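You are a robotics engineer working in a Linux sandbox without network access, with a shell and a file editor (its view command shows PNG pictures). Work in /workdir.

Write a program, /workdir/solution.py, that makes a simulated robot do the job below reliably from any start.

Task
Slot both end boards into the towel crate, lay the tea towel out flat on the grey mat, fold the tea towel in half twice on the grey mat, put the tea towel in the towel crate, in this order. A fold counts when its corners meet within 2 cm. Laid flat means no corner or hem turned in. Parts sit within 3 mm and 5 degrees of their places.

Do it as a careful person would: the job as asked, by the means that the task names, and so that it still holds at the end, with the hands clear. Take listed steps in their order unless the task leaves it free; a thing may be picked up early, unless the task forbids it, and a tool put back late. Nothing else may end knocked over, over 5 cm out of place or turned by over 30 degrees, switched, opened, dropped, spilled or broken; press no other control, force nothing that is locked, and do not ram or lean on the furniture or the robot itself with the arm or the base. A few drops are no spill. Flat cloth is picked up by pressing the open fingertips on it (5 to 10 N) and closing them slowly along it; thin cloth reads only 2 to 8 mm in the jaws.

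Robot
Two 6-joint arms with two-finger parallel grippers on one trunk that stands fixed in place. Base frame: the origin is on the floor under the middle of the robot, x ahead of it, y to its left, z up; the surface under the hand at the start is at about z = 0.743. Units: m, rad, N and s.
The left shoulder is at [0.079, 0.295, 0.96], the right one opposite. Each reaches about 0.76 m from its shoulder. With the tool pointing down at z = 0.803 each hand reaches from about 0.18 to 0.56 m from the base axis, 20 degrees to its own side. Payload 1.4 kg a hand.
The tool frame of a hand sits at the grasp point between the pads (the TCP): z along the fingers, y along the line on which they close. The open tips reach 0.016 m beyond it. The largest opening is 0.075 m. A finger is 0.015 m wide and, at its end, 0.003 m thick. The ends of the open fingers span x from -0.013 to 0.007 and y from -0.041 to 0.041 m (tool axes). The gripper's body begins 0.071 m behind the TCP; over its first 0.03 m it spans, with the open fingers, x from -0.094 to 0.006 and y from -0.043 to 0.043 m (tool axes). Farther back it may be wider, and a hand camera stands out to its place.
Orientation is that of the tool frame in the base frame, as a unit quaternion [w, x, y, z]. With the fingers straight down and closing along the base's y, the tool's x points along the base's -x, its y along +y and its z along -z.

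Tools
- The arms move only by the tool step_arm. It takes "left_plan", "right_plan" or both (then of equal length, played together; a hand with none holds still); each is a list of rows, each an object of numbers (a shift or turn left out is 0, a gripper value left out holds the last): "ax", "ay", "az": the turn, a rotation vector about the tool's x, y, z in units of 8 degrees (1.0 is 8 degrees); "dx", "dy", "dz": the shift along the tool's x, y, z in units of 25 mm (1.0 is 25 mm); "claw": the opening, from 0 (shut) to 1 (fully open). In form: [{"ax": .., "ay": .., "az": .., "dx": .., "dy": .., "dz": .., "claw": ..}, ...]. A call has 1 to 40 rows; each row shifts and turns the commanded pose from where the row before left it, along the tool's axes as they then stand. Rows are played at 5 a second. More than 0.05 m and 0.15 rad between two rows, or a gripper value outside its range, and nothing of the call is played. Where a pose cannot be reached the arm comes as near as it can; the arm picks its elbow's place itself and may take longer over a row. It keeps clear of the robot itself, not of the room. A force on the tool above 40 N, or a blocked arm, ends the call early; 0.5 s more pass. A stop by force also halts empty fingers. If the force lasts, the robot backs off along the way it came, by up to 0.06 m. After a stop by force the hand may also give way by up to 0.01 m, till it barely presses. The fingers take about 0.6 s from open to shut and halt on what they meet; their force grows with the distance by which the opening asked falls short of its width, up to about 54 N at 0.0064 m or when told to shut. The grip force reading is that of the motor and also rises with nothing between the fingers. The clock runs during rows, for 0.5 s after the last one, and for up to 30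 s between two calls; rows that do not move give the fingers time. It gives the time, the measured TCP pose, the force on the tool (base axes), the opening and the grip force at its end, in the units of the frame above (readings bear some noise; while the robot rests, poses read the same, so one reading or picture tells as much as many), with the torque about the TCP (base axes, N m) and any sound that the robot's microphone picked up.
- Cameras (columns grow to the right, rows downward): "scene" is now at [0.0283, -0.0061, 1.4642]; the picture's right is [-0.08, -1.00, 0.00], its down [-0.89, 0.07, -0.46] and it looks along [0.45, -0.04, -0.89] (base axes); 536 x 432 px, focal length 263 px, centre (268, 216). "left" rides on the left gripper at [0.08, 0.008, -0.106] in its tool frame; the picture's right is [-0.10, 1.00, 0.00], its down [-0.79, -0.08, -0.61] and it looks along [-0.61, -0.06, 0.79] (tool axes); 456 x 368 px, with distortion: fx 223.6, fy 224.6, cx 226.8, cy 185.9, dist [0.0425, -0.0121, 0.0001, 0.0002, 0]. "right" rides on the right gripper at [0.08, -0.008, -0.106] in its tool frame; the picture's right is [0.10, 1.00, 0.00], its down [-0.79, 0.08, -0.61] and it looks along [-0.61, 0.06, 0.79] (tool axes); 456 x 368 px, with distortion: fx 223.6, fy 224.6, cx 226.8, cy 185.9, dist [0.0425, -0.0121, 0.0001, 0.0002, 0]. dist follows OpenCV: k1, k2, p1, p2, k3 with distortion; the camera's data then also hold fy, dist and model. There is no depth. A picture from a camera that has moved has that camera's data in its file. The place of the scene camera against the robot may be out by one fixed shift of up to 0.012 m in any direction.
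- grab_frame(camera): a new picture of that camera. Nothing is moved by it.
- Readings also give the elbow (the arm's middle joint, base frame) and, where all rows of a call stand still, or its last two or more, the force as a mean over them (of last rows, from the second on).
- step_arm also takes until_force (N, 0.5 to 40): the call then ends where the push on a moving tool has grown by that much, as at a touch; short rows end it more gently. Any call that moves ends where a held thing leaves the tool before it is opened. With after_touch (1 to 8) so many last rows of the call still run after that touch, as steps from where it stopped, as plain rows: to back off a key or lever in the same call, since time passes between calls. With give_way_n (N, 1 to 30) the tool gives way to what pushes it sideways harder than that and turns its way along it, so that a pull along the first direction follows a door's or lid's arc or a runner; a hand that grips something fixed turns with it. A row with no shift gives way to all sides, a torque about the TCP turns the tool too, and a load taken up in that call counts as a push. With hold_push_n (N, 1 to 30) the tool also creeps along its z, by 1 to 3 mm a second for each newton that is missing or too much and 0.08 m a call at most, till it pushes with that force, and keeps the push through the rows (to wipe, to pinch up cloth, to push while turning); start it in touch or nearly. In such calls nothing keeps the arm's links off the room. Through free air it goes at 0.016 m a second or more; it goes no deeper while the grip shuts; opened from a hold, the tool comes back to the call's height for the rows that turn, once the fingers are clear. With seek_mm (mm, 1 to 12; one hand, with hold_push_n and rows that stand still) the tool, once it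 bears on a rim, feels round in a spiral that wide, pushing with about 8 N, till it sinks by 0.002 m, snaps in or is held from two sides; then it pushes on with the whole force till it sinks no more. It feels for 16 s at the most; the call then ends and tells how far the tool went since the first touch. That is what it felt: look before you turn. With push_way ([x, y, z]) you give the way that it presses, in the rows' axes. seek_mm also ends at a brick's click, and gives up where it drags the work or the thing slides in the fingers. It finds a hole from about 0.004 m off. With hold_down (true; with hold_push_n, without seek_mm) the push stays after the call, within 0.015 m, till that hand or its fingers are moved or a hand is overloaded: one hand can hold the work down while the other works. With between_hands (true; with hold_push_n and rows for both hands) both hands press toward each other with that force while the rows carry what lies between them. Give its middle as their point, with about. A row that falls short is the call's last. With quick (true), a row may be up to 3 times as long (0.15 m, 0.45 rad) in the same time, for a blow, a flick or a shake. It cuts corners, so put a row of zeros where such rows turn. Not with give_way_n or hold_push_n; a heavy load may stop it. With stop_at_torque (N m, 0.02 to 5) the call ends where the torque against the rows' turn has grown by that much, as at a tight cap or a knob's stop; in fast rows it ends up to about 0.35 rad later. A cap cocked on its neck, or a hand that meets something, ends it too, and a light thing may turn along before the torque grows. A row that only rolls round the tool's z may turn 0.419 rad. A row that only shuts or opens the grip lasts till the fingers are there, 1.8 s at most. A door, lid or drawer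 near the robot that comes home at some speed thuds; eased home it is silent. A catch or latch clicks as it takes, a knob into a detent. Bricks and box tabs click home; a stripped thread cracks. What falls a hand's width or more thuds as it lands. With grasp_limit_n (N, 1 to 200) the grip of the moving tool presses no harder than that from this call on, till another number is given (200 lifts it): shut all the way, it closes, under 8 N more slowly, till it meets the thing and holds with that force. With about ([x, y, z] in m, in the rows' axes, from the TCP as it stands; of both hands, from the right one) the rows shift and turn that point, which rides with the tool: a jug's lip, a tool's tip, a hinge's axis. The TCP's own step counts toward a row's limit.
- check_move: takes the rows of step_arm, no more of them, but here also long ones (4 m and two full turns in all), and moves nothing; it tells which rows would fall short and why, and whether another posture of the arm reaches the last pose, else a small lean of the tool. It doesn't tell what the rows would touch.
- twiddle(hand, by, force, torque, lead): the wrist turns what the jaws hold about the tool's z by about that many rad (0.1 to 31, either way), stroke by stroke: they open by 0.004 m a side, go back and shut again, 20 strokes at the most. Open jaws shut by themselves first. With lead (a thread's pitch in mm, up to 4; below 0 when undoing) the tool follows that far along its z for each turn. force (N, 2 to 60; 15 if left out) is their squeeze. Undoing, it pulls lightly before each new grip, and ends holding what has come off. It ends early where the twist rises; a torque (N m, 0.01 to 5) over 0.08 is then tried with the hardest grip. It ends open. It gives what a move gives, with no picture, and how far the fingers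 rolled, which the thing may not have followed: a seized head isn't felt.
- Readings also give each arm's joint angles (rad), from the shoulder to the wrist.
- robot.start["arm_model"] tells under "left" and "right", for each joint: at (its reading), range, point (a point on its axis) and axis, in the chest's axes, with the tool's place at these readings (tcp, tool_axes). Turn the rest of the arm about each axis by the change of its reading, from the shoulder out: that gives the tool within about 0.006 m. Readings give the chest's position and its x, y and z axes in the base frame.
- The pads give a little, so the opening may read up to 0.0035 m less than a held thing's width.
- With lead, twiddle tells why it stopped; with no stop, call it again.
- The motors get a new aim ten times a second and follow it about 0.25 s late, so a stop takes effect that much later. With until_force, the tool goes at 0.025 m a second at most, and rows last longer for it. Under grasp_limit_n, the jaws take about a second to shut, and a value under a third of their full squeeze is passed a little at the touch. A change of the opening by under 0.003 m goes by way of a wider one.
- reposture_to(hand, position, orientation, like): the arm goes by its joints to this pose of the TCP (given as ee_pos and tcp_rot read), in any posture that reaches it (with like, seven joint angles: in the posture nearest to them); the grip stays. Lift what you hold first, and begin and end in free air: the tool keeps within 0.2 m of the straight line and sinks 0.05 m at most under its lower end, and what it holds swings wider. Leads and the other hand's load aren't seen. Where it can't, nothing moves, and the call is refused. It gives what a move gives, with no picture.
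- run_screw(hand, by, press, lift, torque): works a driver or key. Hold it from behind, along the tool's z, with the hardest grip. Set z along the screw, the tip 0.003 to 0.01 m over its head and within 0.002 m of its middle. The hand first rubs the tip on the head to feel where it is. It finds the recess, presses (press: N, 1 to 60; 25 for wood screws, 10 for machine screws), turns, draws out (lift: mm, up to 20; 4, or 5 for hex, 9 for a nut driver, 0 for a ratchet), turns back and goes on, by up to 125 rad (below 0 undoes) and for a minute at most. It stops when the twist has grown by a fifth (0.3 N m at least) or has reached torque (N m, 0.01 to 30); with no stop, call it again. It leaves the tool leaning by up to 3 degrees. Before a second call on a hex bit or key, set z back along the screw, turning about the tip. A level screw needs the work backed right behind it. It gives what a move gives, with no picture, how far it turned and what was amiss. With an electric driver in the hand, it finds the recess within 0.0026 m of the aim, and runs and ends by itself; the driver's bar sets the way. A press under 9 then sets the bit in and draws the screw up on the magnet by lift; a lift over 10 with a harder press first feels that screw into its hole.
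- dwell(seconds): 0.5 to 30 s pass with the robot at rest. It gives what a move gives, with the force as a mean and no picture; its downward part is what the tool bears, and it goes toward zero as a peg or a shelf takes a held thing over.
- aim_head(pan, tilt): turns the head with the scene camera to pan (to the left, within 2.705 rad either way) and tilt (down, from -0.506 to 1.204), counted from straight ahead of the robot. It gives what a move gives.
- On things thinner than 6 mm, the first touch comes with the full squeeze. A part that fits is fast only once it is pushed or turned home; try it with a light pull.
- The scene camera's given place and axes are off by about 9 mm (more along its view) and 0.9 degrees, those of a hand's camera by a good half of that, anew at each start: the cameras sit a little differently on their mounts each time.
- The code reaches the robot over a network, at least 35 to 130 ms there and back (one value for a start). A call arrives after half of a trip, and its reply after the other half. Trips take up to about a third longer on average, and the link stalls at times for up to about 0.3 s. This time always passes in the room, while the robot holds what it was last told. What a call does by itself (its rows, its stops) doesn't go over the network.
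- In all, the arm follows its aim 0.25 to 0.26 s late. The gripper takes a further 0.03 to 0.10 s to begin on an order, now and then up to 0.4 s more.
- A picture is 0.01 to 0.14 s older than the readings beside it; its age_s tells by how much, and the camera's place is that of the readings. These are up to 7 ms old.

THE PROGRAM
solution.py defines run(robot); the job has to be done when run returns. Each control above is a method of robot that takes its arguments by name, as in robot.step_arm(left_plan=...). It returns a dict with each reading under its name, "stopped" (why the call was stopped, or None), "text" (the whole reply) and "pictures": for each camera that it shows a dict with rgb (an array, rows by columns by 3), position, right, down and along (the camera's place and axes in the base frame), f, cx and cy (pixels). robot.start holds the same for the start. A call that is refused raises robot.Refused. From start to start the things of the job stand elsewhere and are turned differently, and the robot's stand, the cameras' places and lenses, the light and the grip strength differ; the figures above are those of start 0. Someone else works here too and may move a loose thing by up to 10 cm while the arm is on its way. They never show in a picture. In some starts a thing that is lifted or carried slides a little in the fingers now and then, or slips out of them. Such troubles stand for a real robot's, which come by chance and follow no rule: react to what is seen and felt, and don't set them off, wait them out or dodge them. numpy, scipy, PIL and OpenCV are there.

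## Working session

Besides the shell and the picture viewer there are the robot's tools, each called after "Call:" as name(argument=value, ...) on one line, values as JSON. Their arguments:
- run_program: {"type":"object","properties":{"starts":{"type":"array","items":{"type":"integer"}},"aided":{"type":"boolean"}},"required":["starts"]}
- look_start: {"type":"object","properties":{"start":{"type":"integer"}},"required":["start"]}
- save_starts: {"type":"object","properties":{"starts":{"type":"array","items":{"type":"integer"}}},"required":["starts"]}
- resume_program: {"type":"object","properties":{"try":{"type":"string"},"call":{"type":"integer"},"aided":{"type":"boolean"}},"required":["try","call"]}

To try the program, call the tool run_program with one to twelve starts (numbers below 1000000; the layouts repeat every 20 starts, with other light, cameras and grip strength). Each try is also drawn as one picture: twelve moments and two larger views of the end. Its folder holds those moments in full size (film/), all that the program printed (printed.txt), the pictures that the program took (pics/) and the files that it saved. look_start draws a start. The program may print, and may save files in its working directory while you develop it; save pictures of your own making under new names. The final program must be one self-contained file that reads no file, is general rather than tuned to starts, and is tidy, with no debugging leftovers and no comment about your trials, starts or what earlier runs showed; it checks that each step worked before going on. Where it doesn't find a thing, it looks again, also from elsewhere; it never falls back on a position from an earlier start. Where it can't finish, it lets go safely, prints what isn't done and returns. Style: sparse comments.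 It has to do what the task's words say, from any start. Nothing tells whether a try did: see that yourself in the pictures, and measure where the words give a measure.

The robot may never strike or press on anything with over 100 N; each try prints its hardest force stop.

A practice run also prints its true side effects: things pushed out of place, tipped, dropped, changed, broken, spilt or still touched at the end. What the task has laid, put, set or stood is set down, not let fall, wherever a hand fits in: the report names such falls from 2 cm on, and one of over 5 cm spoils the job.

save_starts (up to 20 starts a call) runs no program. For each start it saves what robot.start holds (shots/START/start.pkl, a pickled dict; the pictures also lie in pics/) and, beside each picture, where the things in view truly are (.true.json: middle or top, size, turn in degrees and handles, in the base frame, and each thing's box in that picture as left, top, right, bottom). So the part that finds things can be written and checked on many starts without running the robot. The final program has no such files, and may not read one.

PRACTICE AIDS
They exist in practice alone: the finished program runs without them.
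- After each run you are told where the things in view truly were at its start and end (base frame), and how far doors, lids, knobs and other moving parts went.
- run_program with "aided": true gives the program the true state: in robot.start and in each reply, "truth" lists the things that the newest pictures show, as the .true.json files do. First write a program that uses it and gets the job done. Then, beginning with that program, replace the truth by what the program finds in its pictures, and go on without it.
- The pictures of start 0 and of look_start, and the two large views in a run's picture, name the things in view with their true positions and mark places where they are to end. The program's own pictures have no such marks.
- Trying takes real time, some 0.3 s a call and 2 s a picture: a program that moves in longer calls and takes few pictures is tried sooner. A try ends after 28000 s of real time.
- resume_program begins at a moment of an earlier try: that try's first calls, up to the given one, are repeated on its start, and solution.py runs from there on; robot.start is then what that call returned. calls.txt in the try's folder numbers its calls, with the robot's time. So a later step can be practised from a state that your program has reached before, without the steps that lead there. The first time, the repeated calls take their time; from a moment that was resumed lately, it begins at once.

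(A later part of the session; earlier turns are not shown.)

```bash
cd /workdir; cat src/f_cloth.py
```

```text
# ---------------------------------------------------------------- handling cloth

PINCH = np.array([0.0, 0.0, TIP])
V = dict(slant=0.2, back=0.08, plough=0.004, past=-0.004, aside=-0.006, shift=0.008, arrive=0.05, retreat=0.04, rim=0.012, diag=1.2, width=0.042, taut=0.005, drag=0.004, spread=0.02, slope=0.14, pre=0.012, depth=0.056, pin=7.0, high=0.105, grip=200)


def tips_at(point, rotation):
    return pose(point - rotation @ PINCH, rotation)


def laying(way, *stops):
    """The offsets by which hanging cloth is laid along way; a stop is how far back and how high the hands are."""
    return [UP * rise - way * back for a, b in zip(stops, stops[1:]) for back, rise in np.linspace(a, b, 4)]


def skimming(way, depth, skim, drag=0.0):
    """Laying in which the hem of cloth that hangs that deep skims the ground first, so that it trails."""
    touch = depth - 0.03
    return laying(way, (drag + touch + 0.01 + skim, touch + 0.05), (drag + touch + 0.01, touch), (drag + 0.02, 0.025), (0.0, 0.018))


def conveying(holds, middle, across, span):
    """The holds, moved so that the line between their marks gets that middle and heading, and set that far apart."""
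    left, right = (at(holds[hand].mark.point, 0) for hand in HANDS)
    motion = pose(at(middle, 0), turn(UP * wrap(across - heading(left - right)))) @ pose(-(left + right) / 2)
    slack = span - norm(holds["left"].point - holds["right"].point)
    return {hand: hold.moved(shifted(motion, SIDE[hand] * slack / 2 * level(across))) for hand, hold in holds.items()}


class Hold:
    """A pinch that ends at point: one finger comes in along inward, or both evenly. It is aimed by mark, a point of the rim."""

    push, slope, sweep = 11.0, 0.0, np.zeros(3)

    def __init__(self, point, inward, width, mark=None, cost=0.0, even=False):
        self.point, self.inward, self.width, self.mark, self.cost = at(point, MAT_Z), inward, width, mark, cost
        self.even, self.sides, self.rotation, self.balls = even, (-1, 1), None, None

    def moved(self, motion):
        hold = copy.copy(self)
        hold.point, hold.inward, hold.rotation = apply(motion, self.point), motion[:3, :3] @ self.inward, motion[:3, :3] @ self.rotation
        hold.mark, hold.balls, hold.cost = None, None, 0.0
        return hold

    def tilted(self, angle):
        return turn(angle * np.cross(self.inward, UP)) @ self.rotation

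    def tilt(self, opened):
        return self.slope * opened

    def awkward(self, outward, lean):
        return (lean - 0.1) ** 2

    def pose(self, opened=1.0, rise=0.0, outward=0.0):
        rotation = self.tilted(self.tilt(opened))
        lift = rise + np.abs(rotation[2, :2]) @ (0.007, opened * self.width / 2)
        return tips_at(self.point - self.inward * (outward + (0 if self.even else opened * self.width / 2)) + UP * lift, rotation)


class Scoop(Hold):
    """A pinch of all layers at an edge: the outer finger slides in on the ground, and the hand tilts to keep it there."""

    PLEAT, pile = 0.054, 0.0044

    def __init__(self, mark, depth, push, comb=0.0):
        super().__init__(mark.point + depth * mark.inward, mark.inward, depth + 0.008, mark)
        self.push, self.comb = push, comb

    def tilt(self, opened):
        return min(self.pile / (opened * self.width + 1e-6), 0.2)

    def awkward(self, outward, lean):
        return 5 * lean ** 2 + 4 * max(self.inward @ outward - 0.3, 0)


class Hands:
    """What the two hands can do with cloth."""

    def __init__(self, world):
        self.world, self.body = world, world.body

    def tip(self, hand):
        return apply(self.body.tool(hand), PINCH)

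    def holds(self, hand):
        return self.body.grips(hand)

    def outline(self, view=None, z=CLOTH_Z):
        return Outline(Chart(view or self.world.overview(), z, self.world.frames["table"][:3, 3] - (0.04, 0, 0), (0.78, 1.2), 0.002))

    def close_up(self, hand, point):
        return Outline(Chart(self.world.peek(hand), CLOTH_Z, point, 0.22, 0.001))

    def look_down(self, hand, point):
        """A picture from straight above a point, with the fingers higher than the crate."""
        body = self.body
        rotations = [downward(body.arms[hand].bearing(point) + roll, -0.42) for roll in np.linspace(-1.8, 1.8, 13)]
        options = [pose(at(point, MAT_Z + 0.24) - rotation @ self.world.mount[hand][:3, 3], rotation) for rotation in rotations]
        tool = max(options, key=lambda tool: min(body.room(hand, tool), 10 * body.off_trunk(hand, tool, OPENING), 0.2) - 0.1 * SIDE[hand] * tool[1, 2])
        body.travel({hand: body.in_reach(hand, tool, PINCH)}, width=OPENING)
        return self.world.peek(hand)

    def eased(self, hand, tool):
        """A pose with the fingertips where they are, turned and leaned till the arm can take it."""
        point = apply(tool, PINCH)
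        roll = wrap(heading(-tool[:3, 0]) - self.body.arms[hand].bearing(point))
        for limit in (2.1, 1.9, 1.7, 1.4):
            turned = tips_at(point, turn(UP * (np.clip(roll, -limit, limit) - roll)) @ tool[:3, :3])
            if abs(self.body.arms[hand].joints(turned)[5]) < 1.9:
                break
        return self.body.in_reach(hand, turned, PINCH)

    def spaced(self, tools):
        """Reachable poses with the fingertips where they are, the hands leaning apart as far as they must."""
        options, points = [], {hand: apply(tool, PINCH) for hand, tool in tools.items()}
        for lean in np.arange(0, min(1.0, 0.01 + 6 * min(max(point[2] - MAT_Z, 0) for point in points.values())), 0.12):
            poses = {}
            for hand, point in points.items():
                swing = np.cross(unit(points.get(OTHER[hand], point) - point), UP)
                poses[hand] = self.eased(hand, tips_at(point, turn(lean * swing) @ tools[hand][:3, :3]))
            options.append((self.body.between_arms({hand: [tool] for hand, tool in poses.items()}), poses))
            if len(tools) < 2 or options[-1][0] > 0.022:
                break
        return max(options, key=lambda option: option[0])[1]

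    def paths(self, stops):
        stops = [self.spaced(tools) for tools in stops]
        return {hand: [tools[hand] for tools in stops] for hand in stops[0]}

    def posed(self, hand, holds):
        """The ways in which the hand can take these holds."""
        arm, drift, able = self.body.arms[hand], self.body.drift[hand], []
        for hold, side, lean in itertools.product(holds, (-1, 1), np.radians(range(-20, 41, 5))):
            option = copy.copy(hold)
            option.sides, option.rotation = (side,), downward(heading(hold.inward) + side * np.pi / 2, lean)
            if side not in hold.sides or arm.room(option.pose()) < 0:
                continue
            told = drift.told(option.pose())
            reach = min(arm.room(shifted(told, UP * 0.04)), arm.room(drift.told(shifted(option.pose(0, 0.02), hold.sweep))))
            if reach < 0.04:
                continue
            room = min(min(arm.off_trunk(shifted(told, on - UP * 0.015), hold.width), self.world.off_things(shifted(option.pose(), on), hold.width))
                       for on in np.unique([0 * hold.sweep, hold.sweep], axis=0))
            if room > 0.004:
                option.balls = arm.balls(option.pose(0.5), hold.width)
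                option.cost += 30 * max(0.02 - room, 0) + 2 * max(0.15 - reach, 0) + 0.03 * arm.joints(told)[5] ** 2
                option.cost += hold.awkward(level(arm.bearing(hold.point)), lean)
                able.append(option)
        return able

    def choose(self, holds):
        """The cheapest hold for each hand that keeps the arms apart, and the cost; None if there is none."""
        able = {hand: options if options and options[0].balls is not None else self.posed(hand, options) for hand, options in holds.items()}
        if not all(able.values()):
            return None, np.inf
        balls = [np.array([hold.balls for hold in able[hand]] if hand in able else
                          [self.body.arms[hand].balls(self.body.tool(hand), self.body.width(hand))]) for hand in HANDS]
        left, right = (np.array([hold.cost for hold in able[hand]] if hand in able else [0.0]) for hand in HANDS)
        room = apart(balls[0][:, None], balls[1][None])
        cost = np.where(room > 0.012, left[:, None] + right[None] + 30 * np.maximum(0.03 - room, 0), np.inf)
        best = dict(zip(HANDS, np.unravel_index(cost.argmin(), cost.shape)))
        return ({hand: able[hand][best[hand]] for hand in able} if np.isfinite(cost.min()) else None), cost.min()

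    def chosen(self, holds):
        holds, _ = self.choose(holds)
        if holds is None:
            raise Failed("the towel is out of reach")
        return holds

    def aim(self, hand, hold):
        """Sets a hold right by a look from close by."""
        outline, mark = self.close_up(hand, hold.point), hold.mark
        corners = [corner for corner in outline.corners if norm(corner.point - mark.point) < 0.025 and corner.inward @ mark.inward > 0.8]
        if mark.quality > 0 and corners:
            shift = corners[0].point - mark.point
        elif outline.clear[tuple(np.int32(outline.chart.cell(mark.point)))]:
            shift = outline.edge(outline.nearest(mark.point), mark.inward, 0.03).point - mark.point
            shift -= mark.inward * min(shift @ mark.inward + 0.012, 0)
        else:
            shift = np.zeros(3)
        hold.point, hold.mark = hold.point + at(shift, 0), Corner(mark.point + shift, mark.inward, mark.quality)

    def approach(self, holds):
        """Brings the fingertips just over their holds; returns by how much each hand's command must be set off."""
        body = self.body
        above = self.spaced({hand: hold.pose(rise=0.05) for hand, hold in holds.items()})
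        if all(gap(body.tool(hand), above[hand])[0] < 0.07 and gap(body.tool(hand), above[hand])[1] < 0.4 for hand in holds):
            body.follow({hand: [tool] for hand, tool in above.items()}, width=OPENING)
        else:
            body.travel(above, width=OPENING)
        for hand, hold in holds.items():
            if hold.mark:
                self.aim(hand, hold)
        body.follow({hand: [hold.pose(rise=0.02)] for hand, hold in holds.items()}, 0.07, width={hand: hold.width for hand, hold in holds.items()})
        return {hand: -0.7 * body.astray(hand) for hand in holds}

    def pinch(self, holds, tries=3):
        """Presses the open fingertips on the cloth, shuts them and lifts a little; a hand that gets none tries wider."""
        body, tracks = self.body, {}
        for hand, offset in self.approach(holds).items():
            hold, sink = holds[hand], body.sink(hand, holds[hand].push)
            steps = [(1, rise) for rise in (0.008, 0, -sink / 2, -sink, -sink, -sink)]
            steps += [(share, -sink) for share in (*np.linspace(1, 0, 11)[1:], 0)] + [(0, rise) for rise in (-sink / 2, 0.005, 0.02)]
            tracks[hand] = [(shifted(hold.pose(share, rise), offset), share * hold.width) for share, rise in steps]
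        body.step(tracks, grasp_limit_n=V['grip'])
        note('pinch', {h: (mm(v.point[:2]), round(np.degrees(heading(v.inward))), round(v.width, 3), v.mark and round(float(v.mark.quality), 2), nearest_corner(self.world, (v.mark or v).point), body.width(h)) for h, v in holds.items()})
        missed = {hand: hold for hand, hold in holds.items() if body.width(hand) < 0.0013}
        if missed and tries > 1:
            body.jaws(dict.fromkeys(missed, 0.04))
            for hold in missed.values():
                wider = min(0.012, OPENING - hold.width)
                hold.point = hold.point + hold.inward * wider * (not hold.even) + (hold.mark or hold).inward * 0.003
                hold.width += wider
            self.pinch(missed, tries - 1)
        self.check(holds)

    def gather(self, hand, hold):
        """Slides the outer finger in while the inner one stands: the command must run ahead of the soft arm for that."""
        body = self.body
        offset, low = self.approach({hand: hold})[hand], -body.sink(hand, hold.push)

        def play(*steps):
            body.step({hand: [(shifted(hold.pose(opened, rise, -lead), offset), opened * hold.width) for opened, rise, lead in steps]}, grasp_limit_n=200)
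            behind = (apply(hold.pose(steps[-1][0]), PINCH) - self.tip(hand)) @ hold.inward
            note('gather', np.round(steps[-1], 3), 'behind', mm(behind), mm(self.tip(hand)[2]), body.width(hand), body.force(hand))
            return behind

        lead, hold.pile = -0.003 - hold.comb, 0.001 if hold.comb else Scoop.pile
        behind = start = play(*((1, rise, lead) for rise in (0.008, 0, low, low)))
        while behind > min(start - 0.002 - hold.comb, 0.002) and lead < 0.04:
            lead += max(0.004, 0.7 * behind)
            behind = play((1, low, lead))
        hold.pile = Scoop.pile
        for stage in np.linspace(0.92, 0.3, 9).reshape(3, 3):
            lead += 0.7 * play(*((opened, low, lead) for opened in stage))
        play((0.2, low, 0.8 * lead), (0.1, low, 0.6 * lead), (0, low, 0.4 * lead), (0, low, 0.4 * lead), (0, 0.005, 0.008), (0, 0.02, 0.008))
        self.check([hand])

    def scoop(self, hand, hold):
        """Takes up all layers at an edge: where one stays on the ground, the rest is put back and it is tried again."""
        body = self.body
        for _ in range(4):
            self.gather(hand, hold)
            body.move(hand, self.eased(hand, hold.pose(0, 0.035, -0.01)), speed=0.08)
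            outline = self.close_up(hand, hold.mark.point)
            offsets = (outline.chart.points - hold.mark.point) @ np.array([hold.inward, np.cross(UP, hold.inward)]).T
            place = (np.abs(offsets - (0.009, 0)) < (0.007, 0.015)).all(-1) & outline.chart.seen
            note('scooped', place.sum(), (place & outline.mask).sum())
            if (place & outline.mask).sum() < 0.3 * place.sum():
                return
            body.step({hand: [(hold.pose(*step), step[0] * hold.width) for step in
                              ((0, 0.03, 0.012), (0, 0.01, 0.02), (0, 0.004, 0.025), (0.4, 0.004, 0.025), (0.4, 0.004, 0.035), (0.4, 0.03, 0.035))]})
        raise Failed("a layer of the towel stays behind")

    def check(self, hands):
        for hand in hands:
            if not self.holds(hand):
                raise Failed(f"the {hand} hand holds no cloth")

    def carry(self, lines, rotations, speed=0.18):
        """Leads the fingertips through lists of points while the hands turn evenly to their rotations."""
        body, stops = self.body, list(zip(*lines.values()))
        turns = {hand: (body.aim(hand), pose((0, 0, 0), rotations[hand])) for hand in lines}
        body.follow(self.paths([{hand: tips_at(np.array(point), blend(*turns[hand], count / len(stops))[:3, :3]) for hand, point in zip(lines, points)}
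                                for count, points in enumerate(stops, 1)]), speed=speed)
        self.check(lines)

    def span(self):
        return norm(self.tip("left") - self.tip("right"))

    def swing(self, ends, rotations, speed=0.18):
        """Carries cloth to these points, rising before it travels, without stretching it between the hands."""
        starts = {hand: self.tip(hand) for hand in ends}
        first, last = (sum(points.values()) / len(points) for points in (starts, ends))
        lines = {}
        for hand in ends:
            a, b = starts[hand] - first, ends[hand] - last
            lines[hand] = [first + (last - first) * share ** np.array([1.5, 1.5, 1])
                           + np.interp(share, (0, 1), (norm(a), norm(b))) * level(heading(a) + share * wrap(heading(b) - heading(a)))
                           for share in np.linspace(0, 1, 8)[1:]]
        self.carry(lines, rotations, speed)

    def lay(self, goals, line):
        rotations = {hand: goal.rotation for hand, goal in goals.items()}
        self.swing({hand: goal.point + line[0] + UP * 0.02 for hand, goal in goals.items()}, rotations)
        self.carry({hand: goal.point + line for hand, goal in goals.items()}, rotations, 0.12)

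    def tauten(self, step=0.012):
        """Draws the hands apart till the cloth between them is taut; returns its span."""
        body, way = self.body, unit(self.tip("left") - self.tip("right"))
        for _ in range(20):
            body.step({hand: [(shifted(body.aim(hand), SIDE[hand] * step * way), None)] for hand in HANDS})
            self.check(HANDS)
            lag = (body.astray("right") - body.astray("left")) @ way
            if lag > 0.011 or self.span() > norm(TOWEL):
                break
        body.step({hand: [(shifted(body.aim(hand), -SIDE[hand] * (lag / 2 + 0.004) * way), None)] for hand in HANDS})
        note('taut', lag, self.span())
        return self.span()

    def rise(self, hands, by=0.06):
        body = self.body
        body.follow(self.paths([{hand: shifted(body.aim(hand), UP * by) for hand in hands}]), speed=0.12)

    def let_go(self, hands):
        self.body.jaws(dict.fromkeys(hands, 0.045))
        self.rise(hands)

    def unpinch(self, holds):
        """Sets a pinched hem down, backing so that it falls outward, and draws it out taut with the outer fingers."""
        body, lead, back = self.body, dict.fromkeys(holds, 0.0), -V['retreat']

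        def play(steps):
            body.step({hand: [(shifted(hold.pose(opened, rise - pressed * body.sink(hand, 5), outward + lead[hand]),
                                       (0, SIDE[hand] * V['spread'] * opened, 0)), opened * hold.width)
                              for opened, rise, pressed, outward in steps] for hand, hold in holds.items()})

        for hold in holds.values():
            hold.slope = V['slope']
        stops = [(0, V['arrive'], 0, -0.015), (0, 0.004, 0, back), (0, 0, 1, back), (1, 0, 1, back), (1, 0, 1, (back + V['drag']) / 2), (1, 0, 1, V['drag'])]
        play([step for a, b in zip(stops, stops[1:]) for step in np.linspace(a, b, 5)[1:]])
        for _ in range(3):
            lags = {hand: (self.tip(hand) - apply(hold.pose(1, 0, V['drag']), PINCH)) @ hold.inward for hand, hold in holds.items()}
            note('lags', mm(list(lags.values())), mm(self.span()))
            if max(lags.values()) < 0.004:
                break
            lead = {hand: np.clip(lead[hand] + lag, 0, 0.035) for hand, lag in lags.items()}
            play(stops[-1:])
        body.step({hand: [(self.eased(hand, shifted(body.tool(hand), UP * rise)), None) for rise in (-0.008, 0.01, 0.025, 0.045, 0.065)] for hand in holds})

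    def leave_crease(self, holds, way):
        """Sets a pinched crease down and tips it over along way."""
        steps = [(0.008, 0, None), (0.004, 0, None), (0.004, 0, 0.012), (0.004, 0, 0.024), (0.006, 0, 0.024)]
        steps += [(0.009, on, None) for on in (0.01, 0.02, 0.03, 0.03)] + [(0.03, 0.03, None)]
        self.body.step({hand: [(self.eased(hand, shifted(hold.pose(0, rise), way * on)), width) for rise, on, width in steps]
                        for hand, hold in holds.items()})
        self.rise(holds, 0.045)

    def unroll(self, hand, rotation, hem, corners, pile):
        """Sets turned-over hems down, ploughs their pleat open with the rear finger and pats them flat, there and at the corner."""
        body, way = self.body, -hem.inward
        rear = -np.sign(rotation[:, 1] @ way) * np.array([0, 0.5, 0])
        back, clear, low = Scoop.PLEAT, pile + V['plough'], -body.sink(hand, 2)
        steps = [(hem.point, back, pile + rise, width) for rise, width in
                 ((0.004, 0), (0, 0), (0, 0.012), (0, 0.024), (0.001, 0.048), *[(V['plough'], 0.07)] * 3)]
        steps += [(hem.point, short, clear, 0.036 + 0.6 * short) for short in np.linspace(back - 0.005, 0.005, 9)]
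        press = [(0.005, clear), (0.003, low), (0.003, low), (0.003, clear), (0.01, 0.035)]
        steps += [(hem.point, short, rise, 0.036) for short, rise in press]
        for corner in corners:
            aside = corner + 0.014 * unit(hem.point - corner)
            steps += [(aside + inside * (hem.point - aside), short, rise, 0.036) for inside, short, rise in
                      ((0.7, 0.05, 0.035), (0.7, 0.06, clear), (0.45, 0.06, clear), (0.2, 0.052, clear), (0, 0.04, clear), (0, 0.028, clear), (0, 0.016, clear))]
            steps += [(aside, short, rise, 0.036) for short, rise in press]
        track = []
        for place, short, rise, width in (*steps, (aside, 0.03, 0.065, 0.036)):
            finger = PINCH + rear * width
            tool = pose(place + UP * rise - short * way - rotation @ finger, rotation)
            track.append((shifted(body.in_reach(hand, tool, finger), -0.7 * body.astray(hand)), width))
        body.step({hand: track})

    def stroke(self, hand, point, shift):
        """Draws the uppermost layer at a point along by shift, with the fingertips resting lightly on it."""
        body = self.body
        holds = [Hold(point, level(angle), 0.015, even=True) for angle in np.arange(6) * np.pi / 6]
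        for hold in holds:
            hold.point[2], hold.sweep = point[2] - 0.001, shift
        hold = self.chosen({hand: holds})[hand]
        offset, low = self.approach({hand: hold})[hand], -body.sink(hand, 2)
        body.step({hand: [(shifted(hold.pose(1, rise), offset), None) for rise in (0.008, 0, low, low)]})
        start, way = self.tip(hand), unit(shift)
        lead, missing = norm(shift) + 0.004, norm(shift)
        while missing > 0.002 and lead < norm(shift) + 0.04:
            body.move(hand, self.eased(hand, shifted(hold.pose(1, low), offset + lead * way)), speed=0.05)
            missing = norm(shift) - (self.tip(hand) - start) @ way
            lead += max(missing, 0.004)
        here = body.tool(hand)
        note('stroke', hand, mm(point[:2]), mm(shift[:2]), mm(self.tip(hand) - start), mm(lead), body.force(hand))
        body.step({hand: [(self.eased(hand, shifted(here, UP * rise)), None) for rise in (low, 0.01, 0.025, 0.045, 0.06)]})
```

```bash
cd /workdir; cat src/e_outline.py src/g_spread.py
```

```text
# ---------------------------------------------------------------- seeing the towel

CLOTH_Z = MAT_Z + 0.002
STRIPE = 0.034
PLACES = np.array([(1, 1), (-1, 1), (-1, -1), (1, -1)])


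class Corner:
    """A corner of the towel's outline, with the way along its middle into the cloth."""

    def __init__(self, point, inward, quality):
        self.point, self.inward, self.quality = point, inward, quality


class Outline:
    """The towel in a chart: its area, its rim and those corners at which two hems meet."""

    def __init__(self, chart):
        self.chart, rgb = chart, chart.rgb
        red = reddish(rgb) & chart.seen
        warmth = rgb[..., 0] / (rgb[..., 2] + 1)
        light = ((rgb[..., 0] > 145) & (warmth > 0.87) | (rgb[..., 0] > 70) & (warmth > 1.02)) & ~wooden(rgb)
        mask = (red | light) & chart.seen & morph(red, cv2.MORPH_DILATE, 0.034 / chart.step)
        mask = ndimage.binary_fill_holes(morph(mask, cv2.MORPH_CLOSE, 0.005 / chart.step))
        labels, count = ndimage.label(morph(mask, cv2.MORPH_OPEN, 1))
        stripes = ndimage.sum(red, labels, np.arange(count + 1)) * chart.step ** 2
        self.mask = (labels > 0) & (stripes > max(1e-4, 0.05 * stripes[1:].max(initial=0)))[labels]
        self.points = chart.points[self.mask]
        self.area = len(self.points) * chart.step ** 2
        self.clear = ~morph(np.pad(~chart.seen[1:-1, 1:-1], 1, constant_values=True), cv2.MORPH_DILATE, 3)
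        self.loops = [loop[:, 0, ::-1] for loop in cv2.findContours(self.mask.astype(np.uint8), cv2.RETR_EXTERNAL, cv2.CHAIN_APPROX_NONE)[0]]
        self.rim = chart.point(np.concatenate([np.zeros((0, 2)), *(loop[self.clear[tuple(loop.T)]] for loop in self.loops)]))
        self.redness = np.log((rgb[..., 0] + 4) / (rgb[..., 1] + 4))
        self.corners = [corner for loop in self.loops for corner in self.corners_of(loop)]

    def weave(self, point, radius):
        """The direction of the stripes round a point, times four, as a complex number that is 1 long where they agree."""
        offsets = (self.points - point)[:, :2]
        near = np.linalg.norm(offsets, axis=1) < radius
        if near.sum() < 20:
            return 0j
        redness = self.redness[self.mask][near]
        angles = np.linspace(0, np.pi, 24, endpoint=False)
        waves = np.exp(2j * np.pi / STRIPE * offsets[near] @ np.array([np.cos(angles), np.sin(angles)]))
        power = np.abs((redness - redness.mean()) @ waves) ** 4 + 1e-12
        return power @ np.exp(4j * angles) / power.sum()

    def nearest(self, point):
        gaps = np.linalg.norm((self.points - point)[:, :2], axis=1)
        if gaps.min(initial=1) > 0.035:
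            raise Failed("the towel is no longer where it was seen")
        return self.points[gaps.argmin()]

    def edge(self, point, inward, reach=0.04):
        """The rim near a point, as met by one who comes along inward."""
        offsets = self.points - point
        near = (np.abs(offsets @ np.cross(UP, inward)) < 0.012) & (np.abs(offsets @ inward) < reach)
        if not near.any():
            raise Failed("the towel is no longer where it was seen")
        return Corner(point + inward * (offsets[near] @ inward).min(), inward, 0.0)

    def corner_toward(self, inward):
        """The outmost corner as met by one who comes along inward; a mere point of the rim has no quality."""
        if not len(self.points):
            raise Failed("the towel is not to be seen")
        outmost = Corner(self.points[(self.points @ inward).argmin()], inward, 0.0)
        found = [corner for corner in self.corners if corner.inward @ inward > 0.8 and norm(corner.point - outmost.point) < 0.04]
        return max([outmost, *found], key=lambda corner: corner.quality)

    def corners_of(self, loop):
        points = ndimage.gaussian_filter1d(self.chart.point(loop), 1.0, axis=0, mode="wrap")
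        run = np.r_[0, np.cumsum(np.linalg.norm(np.diff(points, axis=0), axis=1))]
        even = np.searchsorted(run, np.arange(0, run[-1], 0.002))
        points, clear = points[even], self.clear[tuple(loop[even].T)]
        if len(points) < 60:
            return
        ahead, behind = np.roll(points, -12, 0) - points, points - np.roll(points, 12, 0)
        bend = -np.arctan2(np.cross(behind, ahead)[:, 2], (behind * ahead).sum(1)) * np.sign(cv2.contourArea(np.float32(loop[:, ::-1]), True))
        for index in np.nonzero((bend > 0.9) & (bend == ndimage.maximum_filter1d(bend, 21, mode="wrap")))[0]:
            if not clear[np.arange(index - 14, index + 15) % len(points)].all():
                continue
            sides = [(index + way * np.arange(4, 22)) % len(points) for way in (1, -1)]
            sides = [points[side[clear[side]]] for side in sides]
            ways = [np.linalg.svd(side - side.mean(0))[2][0] for side in sides]
            ways = [way * np.sign(way @ (side[-1] - side[0])) for way, side in zip(ways, sides)]
            if abs(ways[0] @ ways[1]) > 0.5:
                continue
            along = np.linalg.lstsq(np.c_[ways[0], -ways[1]], sides[1].mean(0) - sides[0].mean(0), rcond=None)[0][0]
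            tip, inward = sides[0].mean(0) + along * ways[0], unit(ways[0] + ways[1])
            weave = self.weave(tip + 0.035 * inward, 0.048)
            twist = abs(np.angle(-weave * np.exp(-4j * heading(inward)))) / 4
            faults = np.array([ways[0] @ ways[1] / 0.35, twist / 0.2, norm(tip - points[index]) / 0.012, max(0.45 - abs(weave), 0) / 0.3])
            quality = float(np.exp(-faults @ faults))
            if quality > 0.1:
                yield Corner(tip, inward, quality)


class Sheet:
    """An outline taken as a rectangle: its corners in turn, the first two on a long side."""

    def __init__(self, outline):
        if not len(outline.points):
            raise Failed("the towel is not to be seen")
        self.outline, self.centre = outline, outline.points.mean(0)
        box = cv2.boxPoints(cv2.minAreaRect(np.float32(outline.points[:, :2])))
        box = np.roll(box, int(norm(box[1] - box[0]) < norm(box[2] - box[1])), 0)
        self.corners = [outline.corner_toward(at(unit(unit(before - point) + unit(after - point)), 0))
                        for before, point, after in zip(np.roll(box, 1, 0), box, np.roll(box, -1, 0))]
        self.sides = list(zip(self.corners, self.corners[1:] + self.corners[:1]))
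        self.lengths = np.array([norm(a.point - b.point) for a, b in self.sides]).reshape(2, 2)
        self.share = outline.area / TOWEL.prod()
        self.square = min(corner.quality for corner in self.corners)
        self.size, along = np.linalg.norm(box[1:3] - box[:2], axis=1), at(unit(box[1] - box[0]), 0)
        self.axes = np.array([along, np.cross(along, UP)]) * np.sign(along[1] + 1e-9)

    def corner(self, place):
        """The corner on the left (1) or right (-1), and on the far (1) or near (-1) side."""
        return max(self.corners, key=lambda corner: corner.point @ (place @ self.axes))

    def outmost(self, way):
        return self.outline.points[(self.outline.points @ (way @ self.axes)).argmax()]

    def dent(self):
        """How far the rim lies, at the most, inside the full towel as fitted to the corners."""
        corners = np.array([self.corner(place).point for place in PLACES])
        spin = np.angle((corners[:, :2] @ (1, 1j)) @ ((PLACES * TOWEL) @ (-1j, 1)))
        offsets = (self.outline.rim - corners.mean(0)) @ np.array([level(spin + np.pi / 2), level(spin)]).T
        return (TOWEL / 2 - np.abs(offsets)).min(1).max()

    def measures(self, size, slack):
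        return (np.abs(self.lengths - size) < slack).all() and abs(self.outline.area / np.prod(size) - 1.05) < 0.22

    def breadth(self, side):
        """The mean width near the left (1) or right (-1) end."""
        depths = (self.corner(np.array([side, 1])).point - self.outline.points) @ self.axes[0] * side
        return (np.abs(depths - 0.09) < 0.04).sum() * self.outline.chart.step ** 2 / 0.08


class Pattern:
    """Where the stripes run on the flat towel: by them the top layer of a pile is told from those below."""

    STEP, PATCH, REACH = 0.001, 0.046, (-0.008, 0.05)

    def __init__(self, sheet):
        outline, waves = sheet.outline, 0
        for place in PLACES:
            corner = sheet.corner(place).point
            hems = np.array([unit(sheet.corner(place * flip).point - corner) for flip in ((-1, 1), (1, -1))])
            depths = (outline.points - corner) @ np.linalg.pinv(hems)
            near = (np.abs(depths - 0.005 - STRIPE) < STRIPE).all(1)
            redness = outline.redness[outline.mask][near]
            waves = waves + (redness - redness.sum() / max(near.sum(), 1)) @ np.exp(2j * np.pi / STRIPE * place * (TOWEL / 2 - depths[near] + 0.002))
        self.phases = np.angle(waves)

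    def find(self, sheet, place, spot, facing=1):
        """Where a spot of the towel (in halves of its size) lies on top at that corner of a pile, and how well it matches."""
        outline, start = sheet.outline, sheet.corner(place).point
        spots = spot * TOWEL / 2 - facing * np.outer(np.arange(0.004, self.PATCH, self.STEP), place)
        stripes = np.maximum(np.cos(2 * np.pi / STRIPE * spots - self.phases), -0.2)
        patch = np.float32(stripes[:, :1] + stripes[:, 1] + 0.7 * stripes[:, :1] * stripes[:, 1])
        depths = np.arange(self.REACH[0], self.REACH[1] + self.PATCH, self.STEP)
        grid, found = np.stack(np.meshgrid(depths, depths, indexing="ij"), -1), []
        for twists in itertools.product((0, -0.1, 0.1, -0.2, 0.2), repeat=2):
            inward = np.array([-side * turn(UP * twist) @ axis for side, twist, axis in zip(place, twists, sheet.axes)])
            cells = outline.chart.cell(start + (grid + 0.004) @ inward)
            redness, bare = (sample(np.float32(values), cells[..., ::-1]) for values in (outline.redness, ~outline.mask))
            scores = cv2.matchTemplate(redness, patch, cv2.TM_CCOEFF_NORMED)
            beside = cv2.matchTemplate(bare, np.ones_like(patch), cv2.TM_CCORR) / patch.size
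            merits = scores - 3 * beside - 5 * grid[:len(scores), :len(scores)].sum(-1) - 0.6 * np.square(twists).sum()
            for cell in np.argwhere(scores == ndimage.maximum_filter(scores, 21)):
                found.append((merits[tuple(cell)], start + grid[tuple(cell)] @ inward, scores[tuple(cell)]))
        return max(found, key=lambda match: match[0])[1:]


# ---------------------------------------------------------------- laying the towel out

def corner_holds(corner, hem=None, width=0.042):
    """Holds that pinch a corner, best across a given hem: a pleat that runs askew to the threads puckers the cloth."""
    holds = []
    for side in (-1, 0, 1):
        inward = level(heading(corner.inward) + side * np.pi / 4)
        aside = level(heading(corner.inward) - side * np.pi / 4) * (V['rim'] if side else 0.003)
        cost = V['diag'] * (side == 0) if hem is None else 4 * abs(inward @ hem)
        holds.append(Hold(corner.point + inward * (0.008 + width) + aside, inward, width, corner, cost))
    return holds


def inner_holds(outline, rim_point):
    """Wide holds just inside a point of the rim, best along the threads."""
    near = outline.points[np.linalg.norm(outline.points - rim_point, axis=1) < 0.06]
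    mark = Corner(rim_point, unit(near.mean(0) - rim_point), 0.0)
    threads = np.angle(outline.weave(rim_point + 0.03 * mark.inward, 0.048)) / 4
    ways = [level(threads + eighth * np.pi / 4) for eighth in range(8)]
    return [Hold(rim_point + (0.024 + 0.01 * way @ mark.inward) * mark.inward + 0.03 * way, way, 0.06, mark, 1.6 - 0.3 * way @ mark.inward + eighth % 2)
            for eighth, way in enumerate(ways) if way @ mark.inward >= 0]


def rough_holds(outline, rim_point):
    corners = [corner for corner in outline.corners if corner.quality > 0.4 and norm(corner.point - rim_point) < 0.04]
    return sum(map(corner_holds, corners), inner_holds(outline, rim_point))


class Spreader:
    """Opens the towel by hanging it from ever better holds and drawing it over the mat."""

    def __init__(self, hands):
        self.hands, self.world, self.body = hands, hands.world, hands.body
        self.middle = self.world.frames["mat"][:3, 3] + (-0.025, 0.005, 0)
        self.chance = np.random.default_rng(0)
        self.ways, self.shares = [], []

    def take_anywhere(self, outline):
        """Pinches the clearest corner, or else a place that sticks out far."""
        centre, best = outline.points.mean(0), (None, np.inf)
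        places = [(corner.point, 6 * corner.quality) for corner in outline.corners if corner.quality > 0.45]
        places += [(outline.rim[(outline.rim @ level(angle)).argmax()], 0.0) for angle in np.arange(8) * np.pi / 4]
        for point, worth in places:
            hand = HANDS[int(point[1] < 0)]
            holds, cost = self.hands.choose({hand: rough_holds(outline, point)})
            cost += 2 * abs(norm((point - self.body.arms[hand].base)[:2]) - 0.4) - 40 * min(norm(point - centre), 0.13) - worth + self.chance.random()
            best = min(best, (holds, cost), key=lambda option: option[1])
        if best[0] is None:
            raise Failed("the towel is out of reach")
        self.hands.pinch(best[0])
        return next(iter(best[0]))

    def take_outmost(self, hand, outline, angle):
        """Pinches the towel where it reaches farthest toward a heading, or near there."""
        for turned in (0, 0.5, -0.5, 1, -1):
            holds, _ = self.hands.choose({hand: rough_holds(outline, outline.rim[(outline.rim @ level(angle + turned)).argmax()])})
            if holds:
                return self.hands.pinch(holds)
        raise Failed("the towel is out of reach")

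    def hang(self, hand):
        """How far the towel hangs down from a hand."""
        view = self.world.overview()
        eye, tip = view.pose[:3, 3], self.hands.tip(hand)
        lowest = self.hands.outline(view).points[:, 0].min(initial=1.0)
        length = tip[2] - eye[2] + (eye[2] - CLOTH_Z) * (tip[0] - eye[0]) / (lowest - eye[0])
        note('hang', length, mm(tip[2] - towel_truth(self.world)[0][:, 2]))
        return length

    def trail(self, hand):
        """Hangs the towel from one hand and draws it over the mat; the other hand takes the corner that trails."""
        hands, side, y = self.hands, SIDE[hand], self.middle[1]
        start = hands.tip(hand)
        hands.carry({hand: [at(start, max(start[2], 0.9)), (0.45, (start[1] + y + side * 0.2) / 2, 1.13), (0.46, y + side * 0.1, 1.27),
                            (0.46, y - side * 0.06, 1.25)]}, {hand: downward(-side * 0.7)}, 0.22)
        scale = np.clip(self.hang(hand) / 0.5, 0.6, 1)
        line = ((0.46, -0.06, 0.507), (0.46, 0.09, 0.447), (0.44, 0.26, 0.327), (0.42, 0.39, 0.177))
        hands.carry({hand: [(x, y + side * scale * aside, MAT_Z + scale * rise) for x, aside, rise in line]}, {hand: downward()}, 0.17)
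        for _ in range(3):
            outline, tip = hands.outline(), hands.tip(hand)
            short = side * y - (side * outline.rim[:, 1]).min()
            if short < 0.0 or abs(tip[1]) > 0.5:
                break
            hands.carry({hand: [tip + (0, side * (short + 0.04), 0)]}, {hand: downward()}, 0.12)
        self.take_outmost(OTHER[hand], outline, -side * np.pi / 2)

    def drape(self):
        """Hangs the towel taut between both hands and lays it over the mat toward the robot; returns its span."""
        hands, (x, y, _) = self.hands, self.middle
        half = max(hands.span() / 2 - 0.003, 0.08)
        hands.swing({hand: np.array([x + 0.04, y + SIDE[hand] * half, 1.1]) for hand in HANDS}, dict.fromkeys(HANDS, downward()))
        span = hands.tauten()
        goals = {hand: Hold((x - 0.135, y + 0.01 + SIDE[hand] * min(span, 0.46) / 2), level(0), 0) for hand in HANDS}
        for goal in goals.values():
            goal.rotation = downward()
        hands.lay(goals, skimming(level(np.pi), TOWEL[1] - 0.03, 0.09, 0.04))
        return span

    def neighbour(self, outline):
        """The hand that is to change its hold, and its corner: the end of a long hem that runs on top to the other hand."""
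        options = []
        for hand, corner in itertools.product(HANDS, outline.corners):
            hem = at(self.hands.tip(OTHER[hand]), CLOTH_Z) - corner.point
            if hem[0] < -0.09 and norm(hem) > 0.33:
                inside = np.cross(UP, unit(hem)) * np.sign(np.cross(hem, corner.inward)[2])
                weave = outline.weave(corner.point + hem / 2 + 0.045 * inside, 0.055)
                options.append(((weave * np.exp(-4j * heading(hem))).real + 0.5 * corner.quality, hand, corner))
        note('neighbours', [(round(a, 2), h, mm(c.point[:2]), round(c.quality, 2)) for a, h, c in options])
        return max(options, key=lambda option: option[0], default=(0, None, None))[1:]

    def open_up(self, outline, top=None):
        """One try to get from any heap, or a bundle's top corner, by way of two opposite corners to a towel that lies about open."""
        hands, self.ways, self.shares = self.hands, [True], []
        holds = top is not None and hands.choose({"right": inner_holds(outline, top)})[0]
        if holds:
            hands.pinch(holds)
        self.trail("right" if holds else self.take_anywhere(outline))
        if self.drape() > 0.39:
            outline = hands.outline()
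            hand, corner = self.neighbour(outline)
            if hand and outline.area < 0.75 * TOWEL.prod():
                hands.let_go([hand])
                hands.pinch(hands.chosen({hand: rough_holds(outline, corner.point)}))
                self.drape()
        hands.let_go(HANDS)

    def hem_holds(self, sheet, hem):
        """The best holds of both hands on the ends of a hem, and their cost."""
        along = unit(hem[1].point - hem[0].point)
        options = [self.hands.choose({hand: corner_holds(corner, along, V['width']) if corner.quality > 0.2 else rough_holds(sheet.outline, corner.point)
                                      for hand, corner in zip(HANDS, ends)})
                   for ends in (hem, hem[::-1]) if unit(ends[1].point - ends[0].point)[1] < 0.3]
        return min(options, key=lambda option: option[1])

    def relay(self, sheet):
        """Takes a long hem by its corners and lays the towel down anew, toward the robot or, more smoothly, away from it."""
        hands, options = self.hands, []
        for hem in sheet.sides[::2]:
            holds, cost = self.hem_holds(sheet, hem)
            if holds:
                left, right = (holds[hand].mark.point for hand in HANDS)
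                toward, quality = bool(np.cross(left - right, UP) @ (sheet.centre - left) > 0), min(corner.quality for corner in hem)
                repeats = len(list(itertools.takewhile(lambda way: way == toward, reversed(self.ways))))
                options.append((0.3 * cost - quality + 0.9 * repeats + 0.3 * self.chance.random(), toward, holds))
        if not options:
            return self.open_up(sheet.outline)
        _, toward, holds = min(options, key=lambda option: option[0])
        note('relay', toward, dict(V))
        hands.pinch(holds)
        self.lay_out(holds, toward)

    def lay_out(self, holds, toward):
        hands, way = self.hands, level(np.pi * toward)
        self.ways.append(toward)
        hands.rise(HANDS, 0.025)
        goals = conveying(holds, self.middle + (0, 0.005, 0) + way * (TOWEL[1] / 2 - V['drag']), np.pi / 2, hands.tauten(0.006) + V['taut'])
        goals = hands.choose({hand: [goal] for hand, goal in goals.items()})[0] or goals
        hands.lay(goals, laying(way, (0.39 if toward else 0.31, 0.285), (0.25, 0.235), (0.065, 0.07), (0.015, V['arrive'])))
        hands.unpinch(goals)

    def open_strip(self, strip):
        """Undoes the first fold; holds well inside the corners take the upper layer alone."""
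        hands = self.hands
        hands.pinch(hands.chosen({hand: [Hold(strip.corner(place).point - place * (0.06, 0.058) @ strip.axes, strip.axes[0], 0.045, even=True)]
                                  for hand, place in zip(HANDS, PLACES)}))
        self.ways.append(True)
        self.drape()
        hands.let_go(HANDS)

    def improve(self, sheet):
        """Lays a towel that is mostly open anew as long as that leads anywhere, or else begins from one corner."""
        self.shares.append(sheet.share)
        stuck = len(self.shares) > 9 or len(self.shares) > 4 and max(self.shares[-3:]) < 0.88
        if not stuck and (sheet.share > 0.62 or sheet.lengths.max() > 0.4 and sheet.square > 0.1):
            self.relay(sheet)
        else:
            self.open_up(sheet.outline)

    def put_down(self):
        """Lays whatever is held on the mat and lets go."""
        hands = self.hands
        held = [hand for hand in HANDS if hands.holds(hand)]
        if len(held) == 1 and hands.tip(held[0])[2] > 0.8:
            hand = held[0]
            hands.let_go([OTHER[hand]])
            self.body.park([OTHER[hand]])
            line = np.linspace((0.45, self.middle[1] - SIDE[hand] * 0.06, 1.05), (0.42, self.middle[1] + SIDE[hand] * 0.12, 0.77), 4)
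            hands.carry({hand: [at(hands.tip(hand), max(hands.tip(hand)[2], 0.95)), *line]}, {hand: downward()})
        elif held and max(hands.tip(hand)[2] for hand in held) > 0.8:
            self.drape()
        hands.let_go(HANDS)
```

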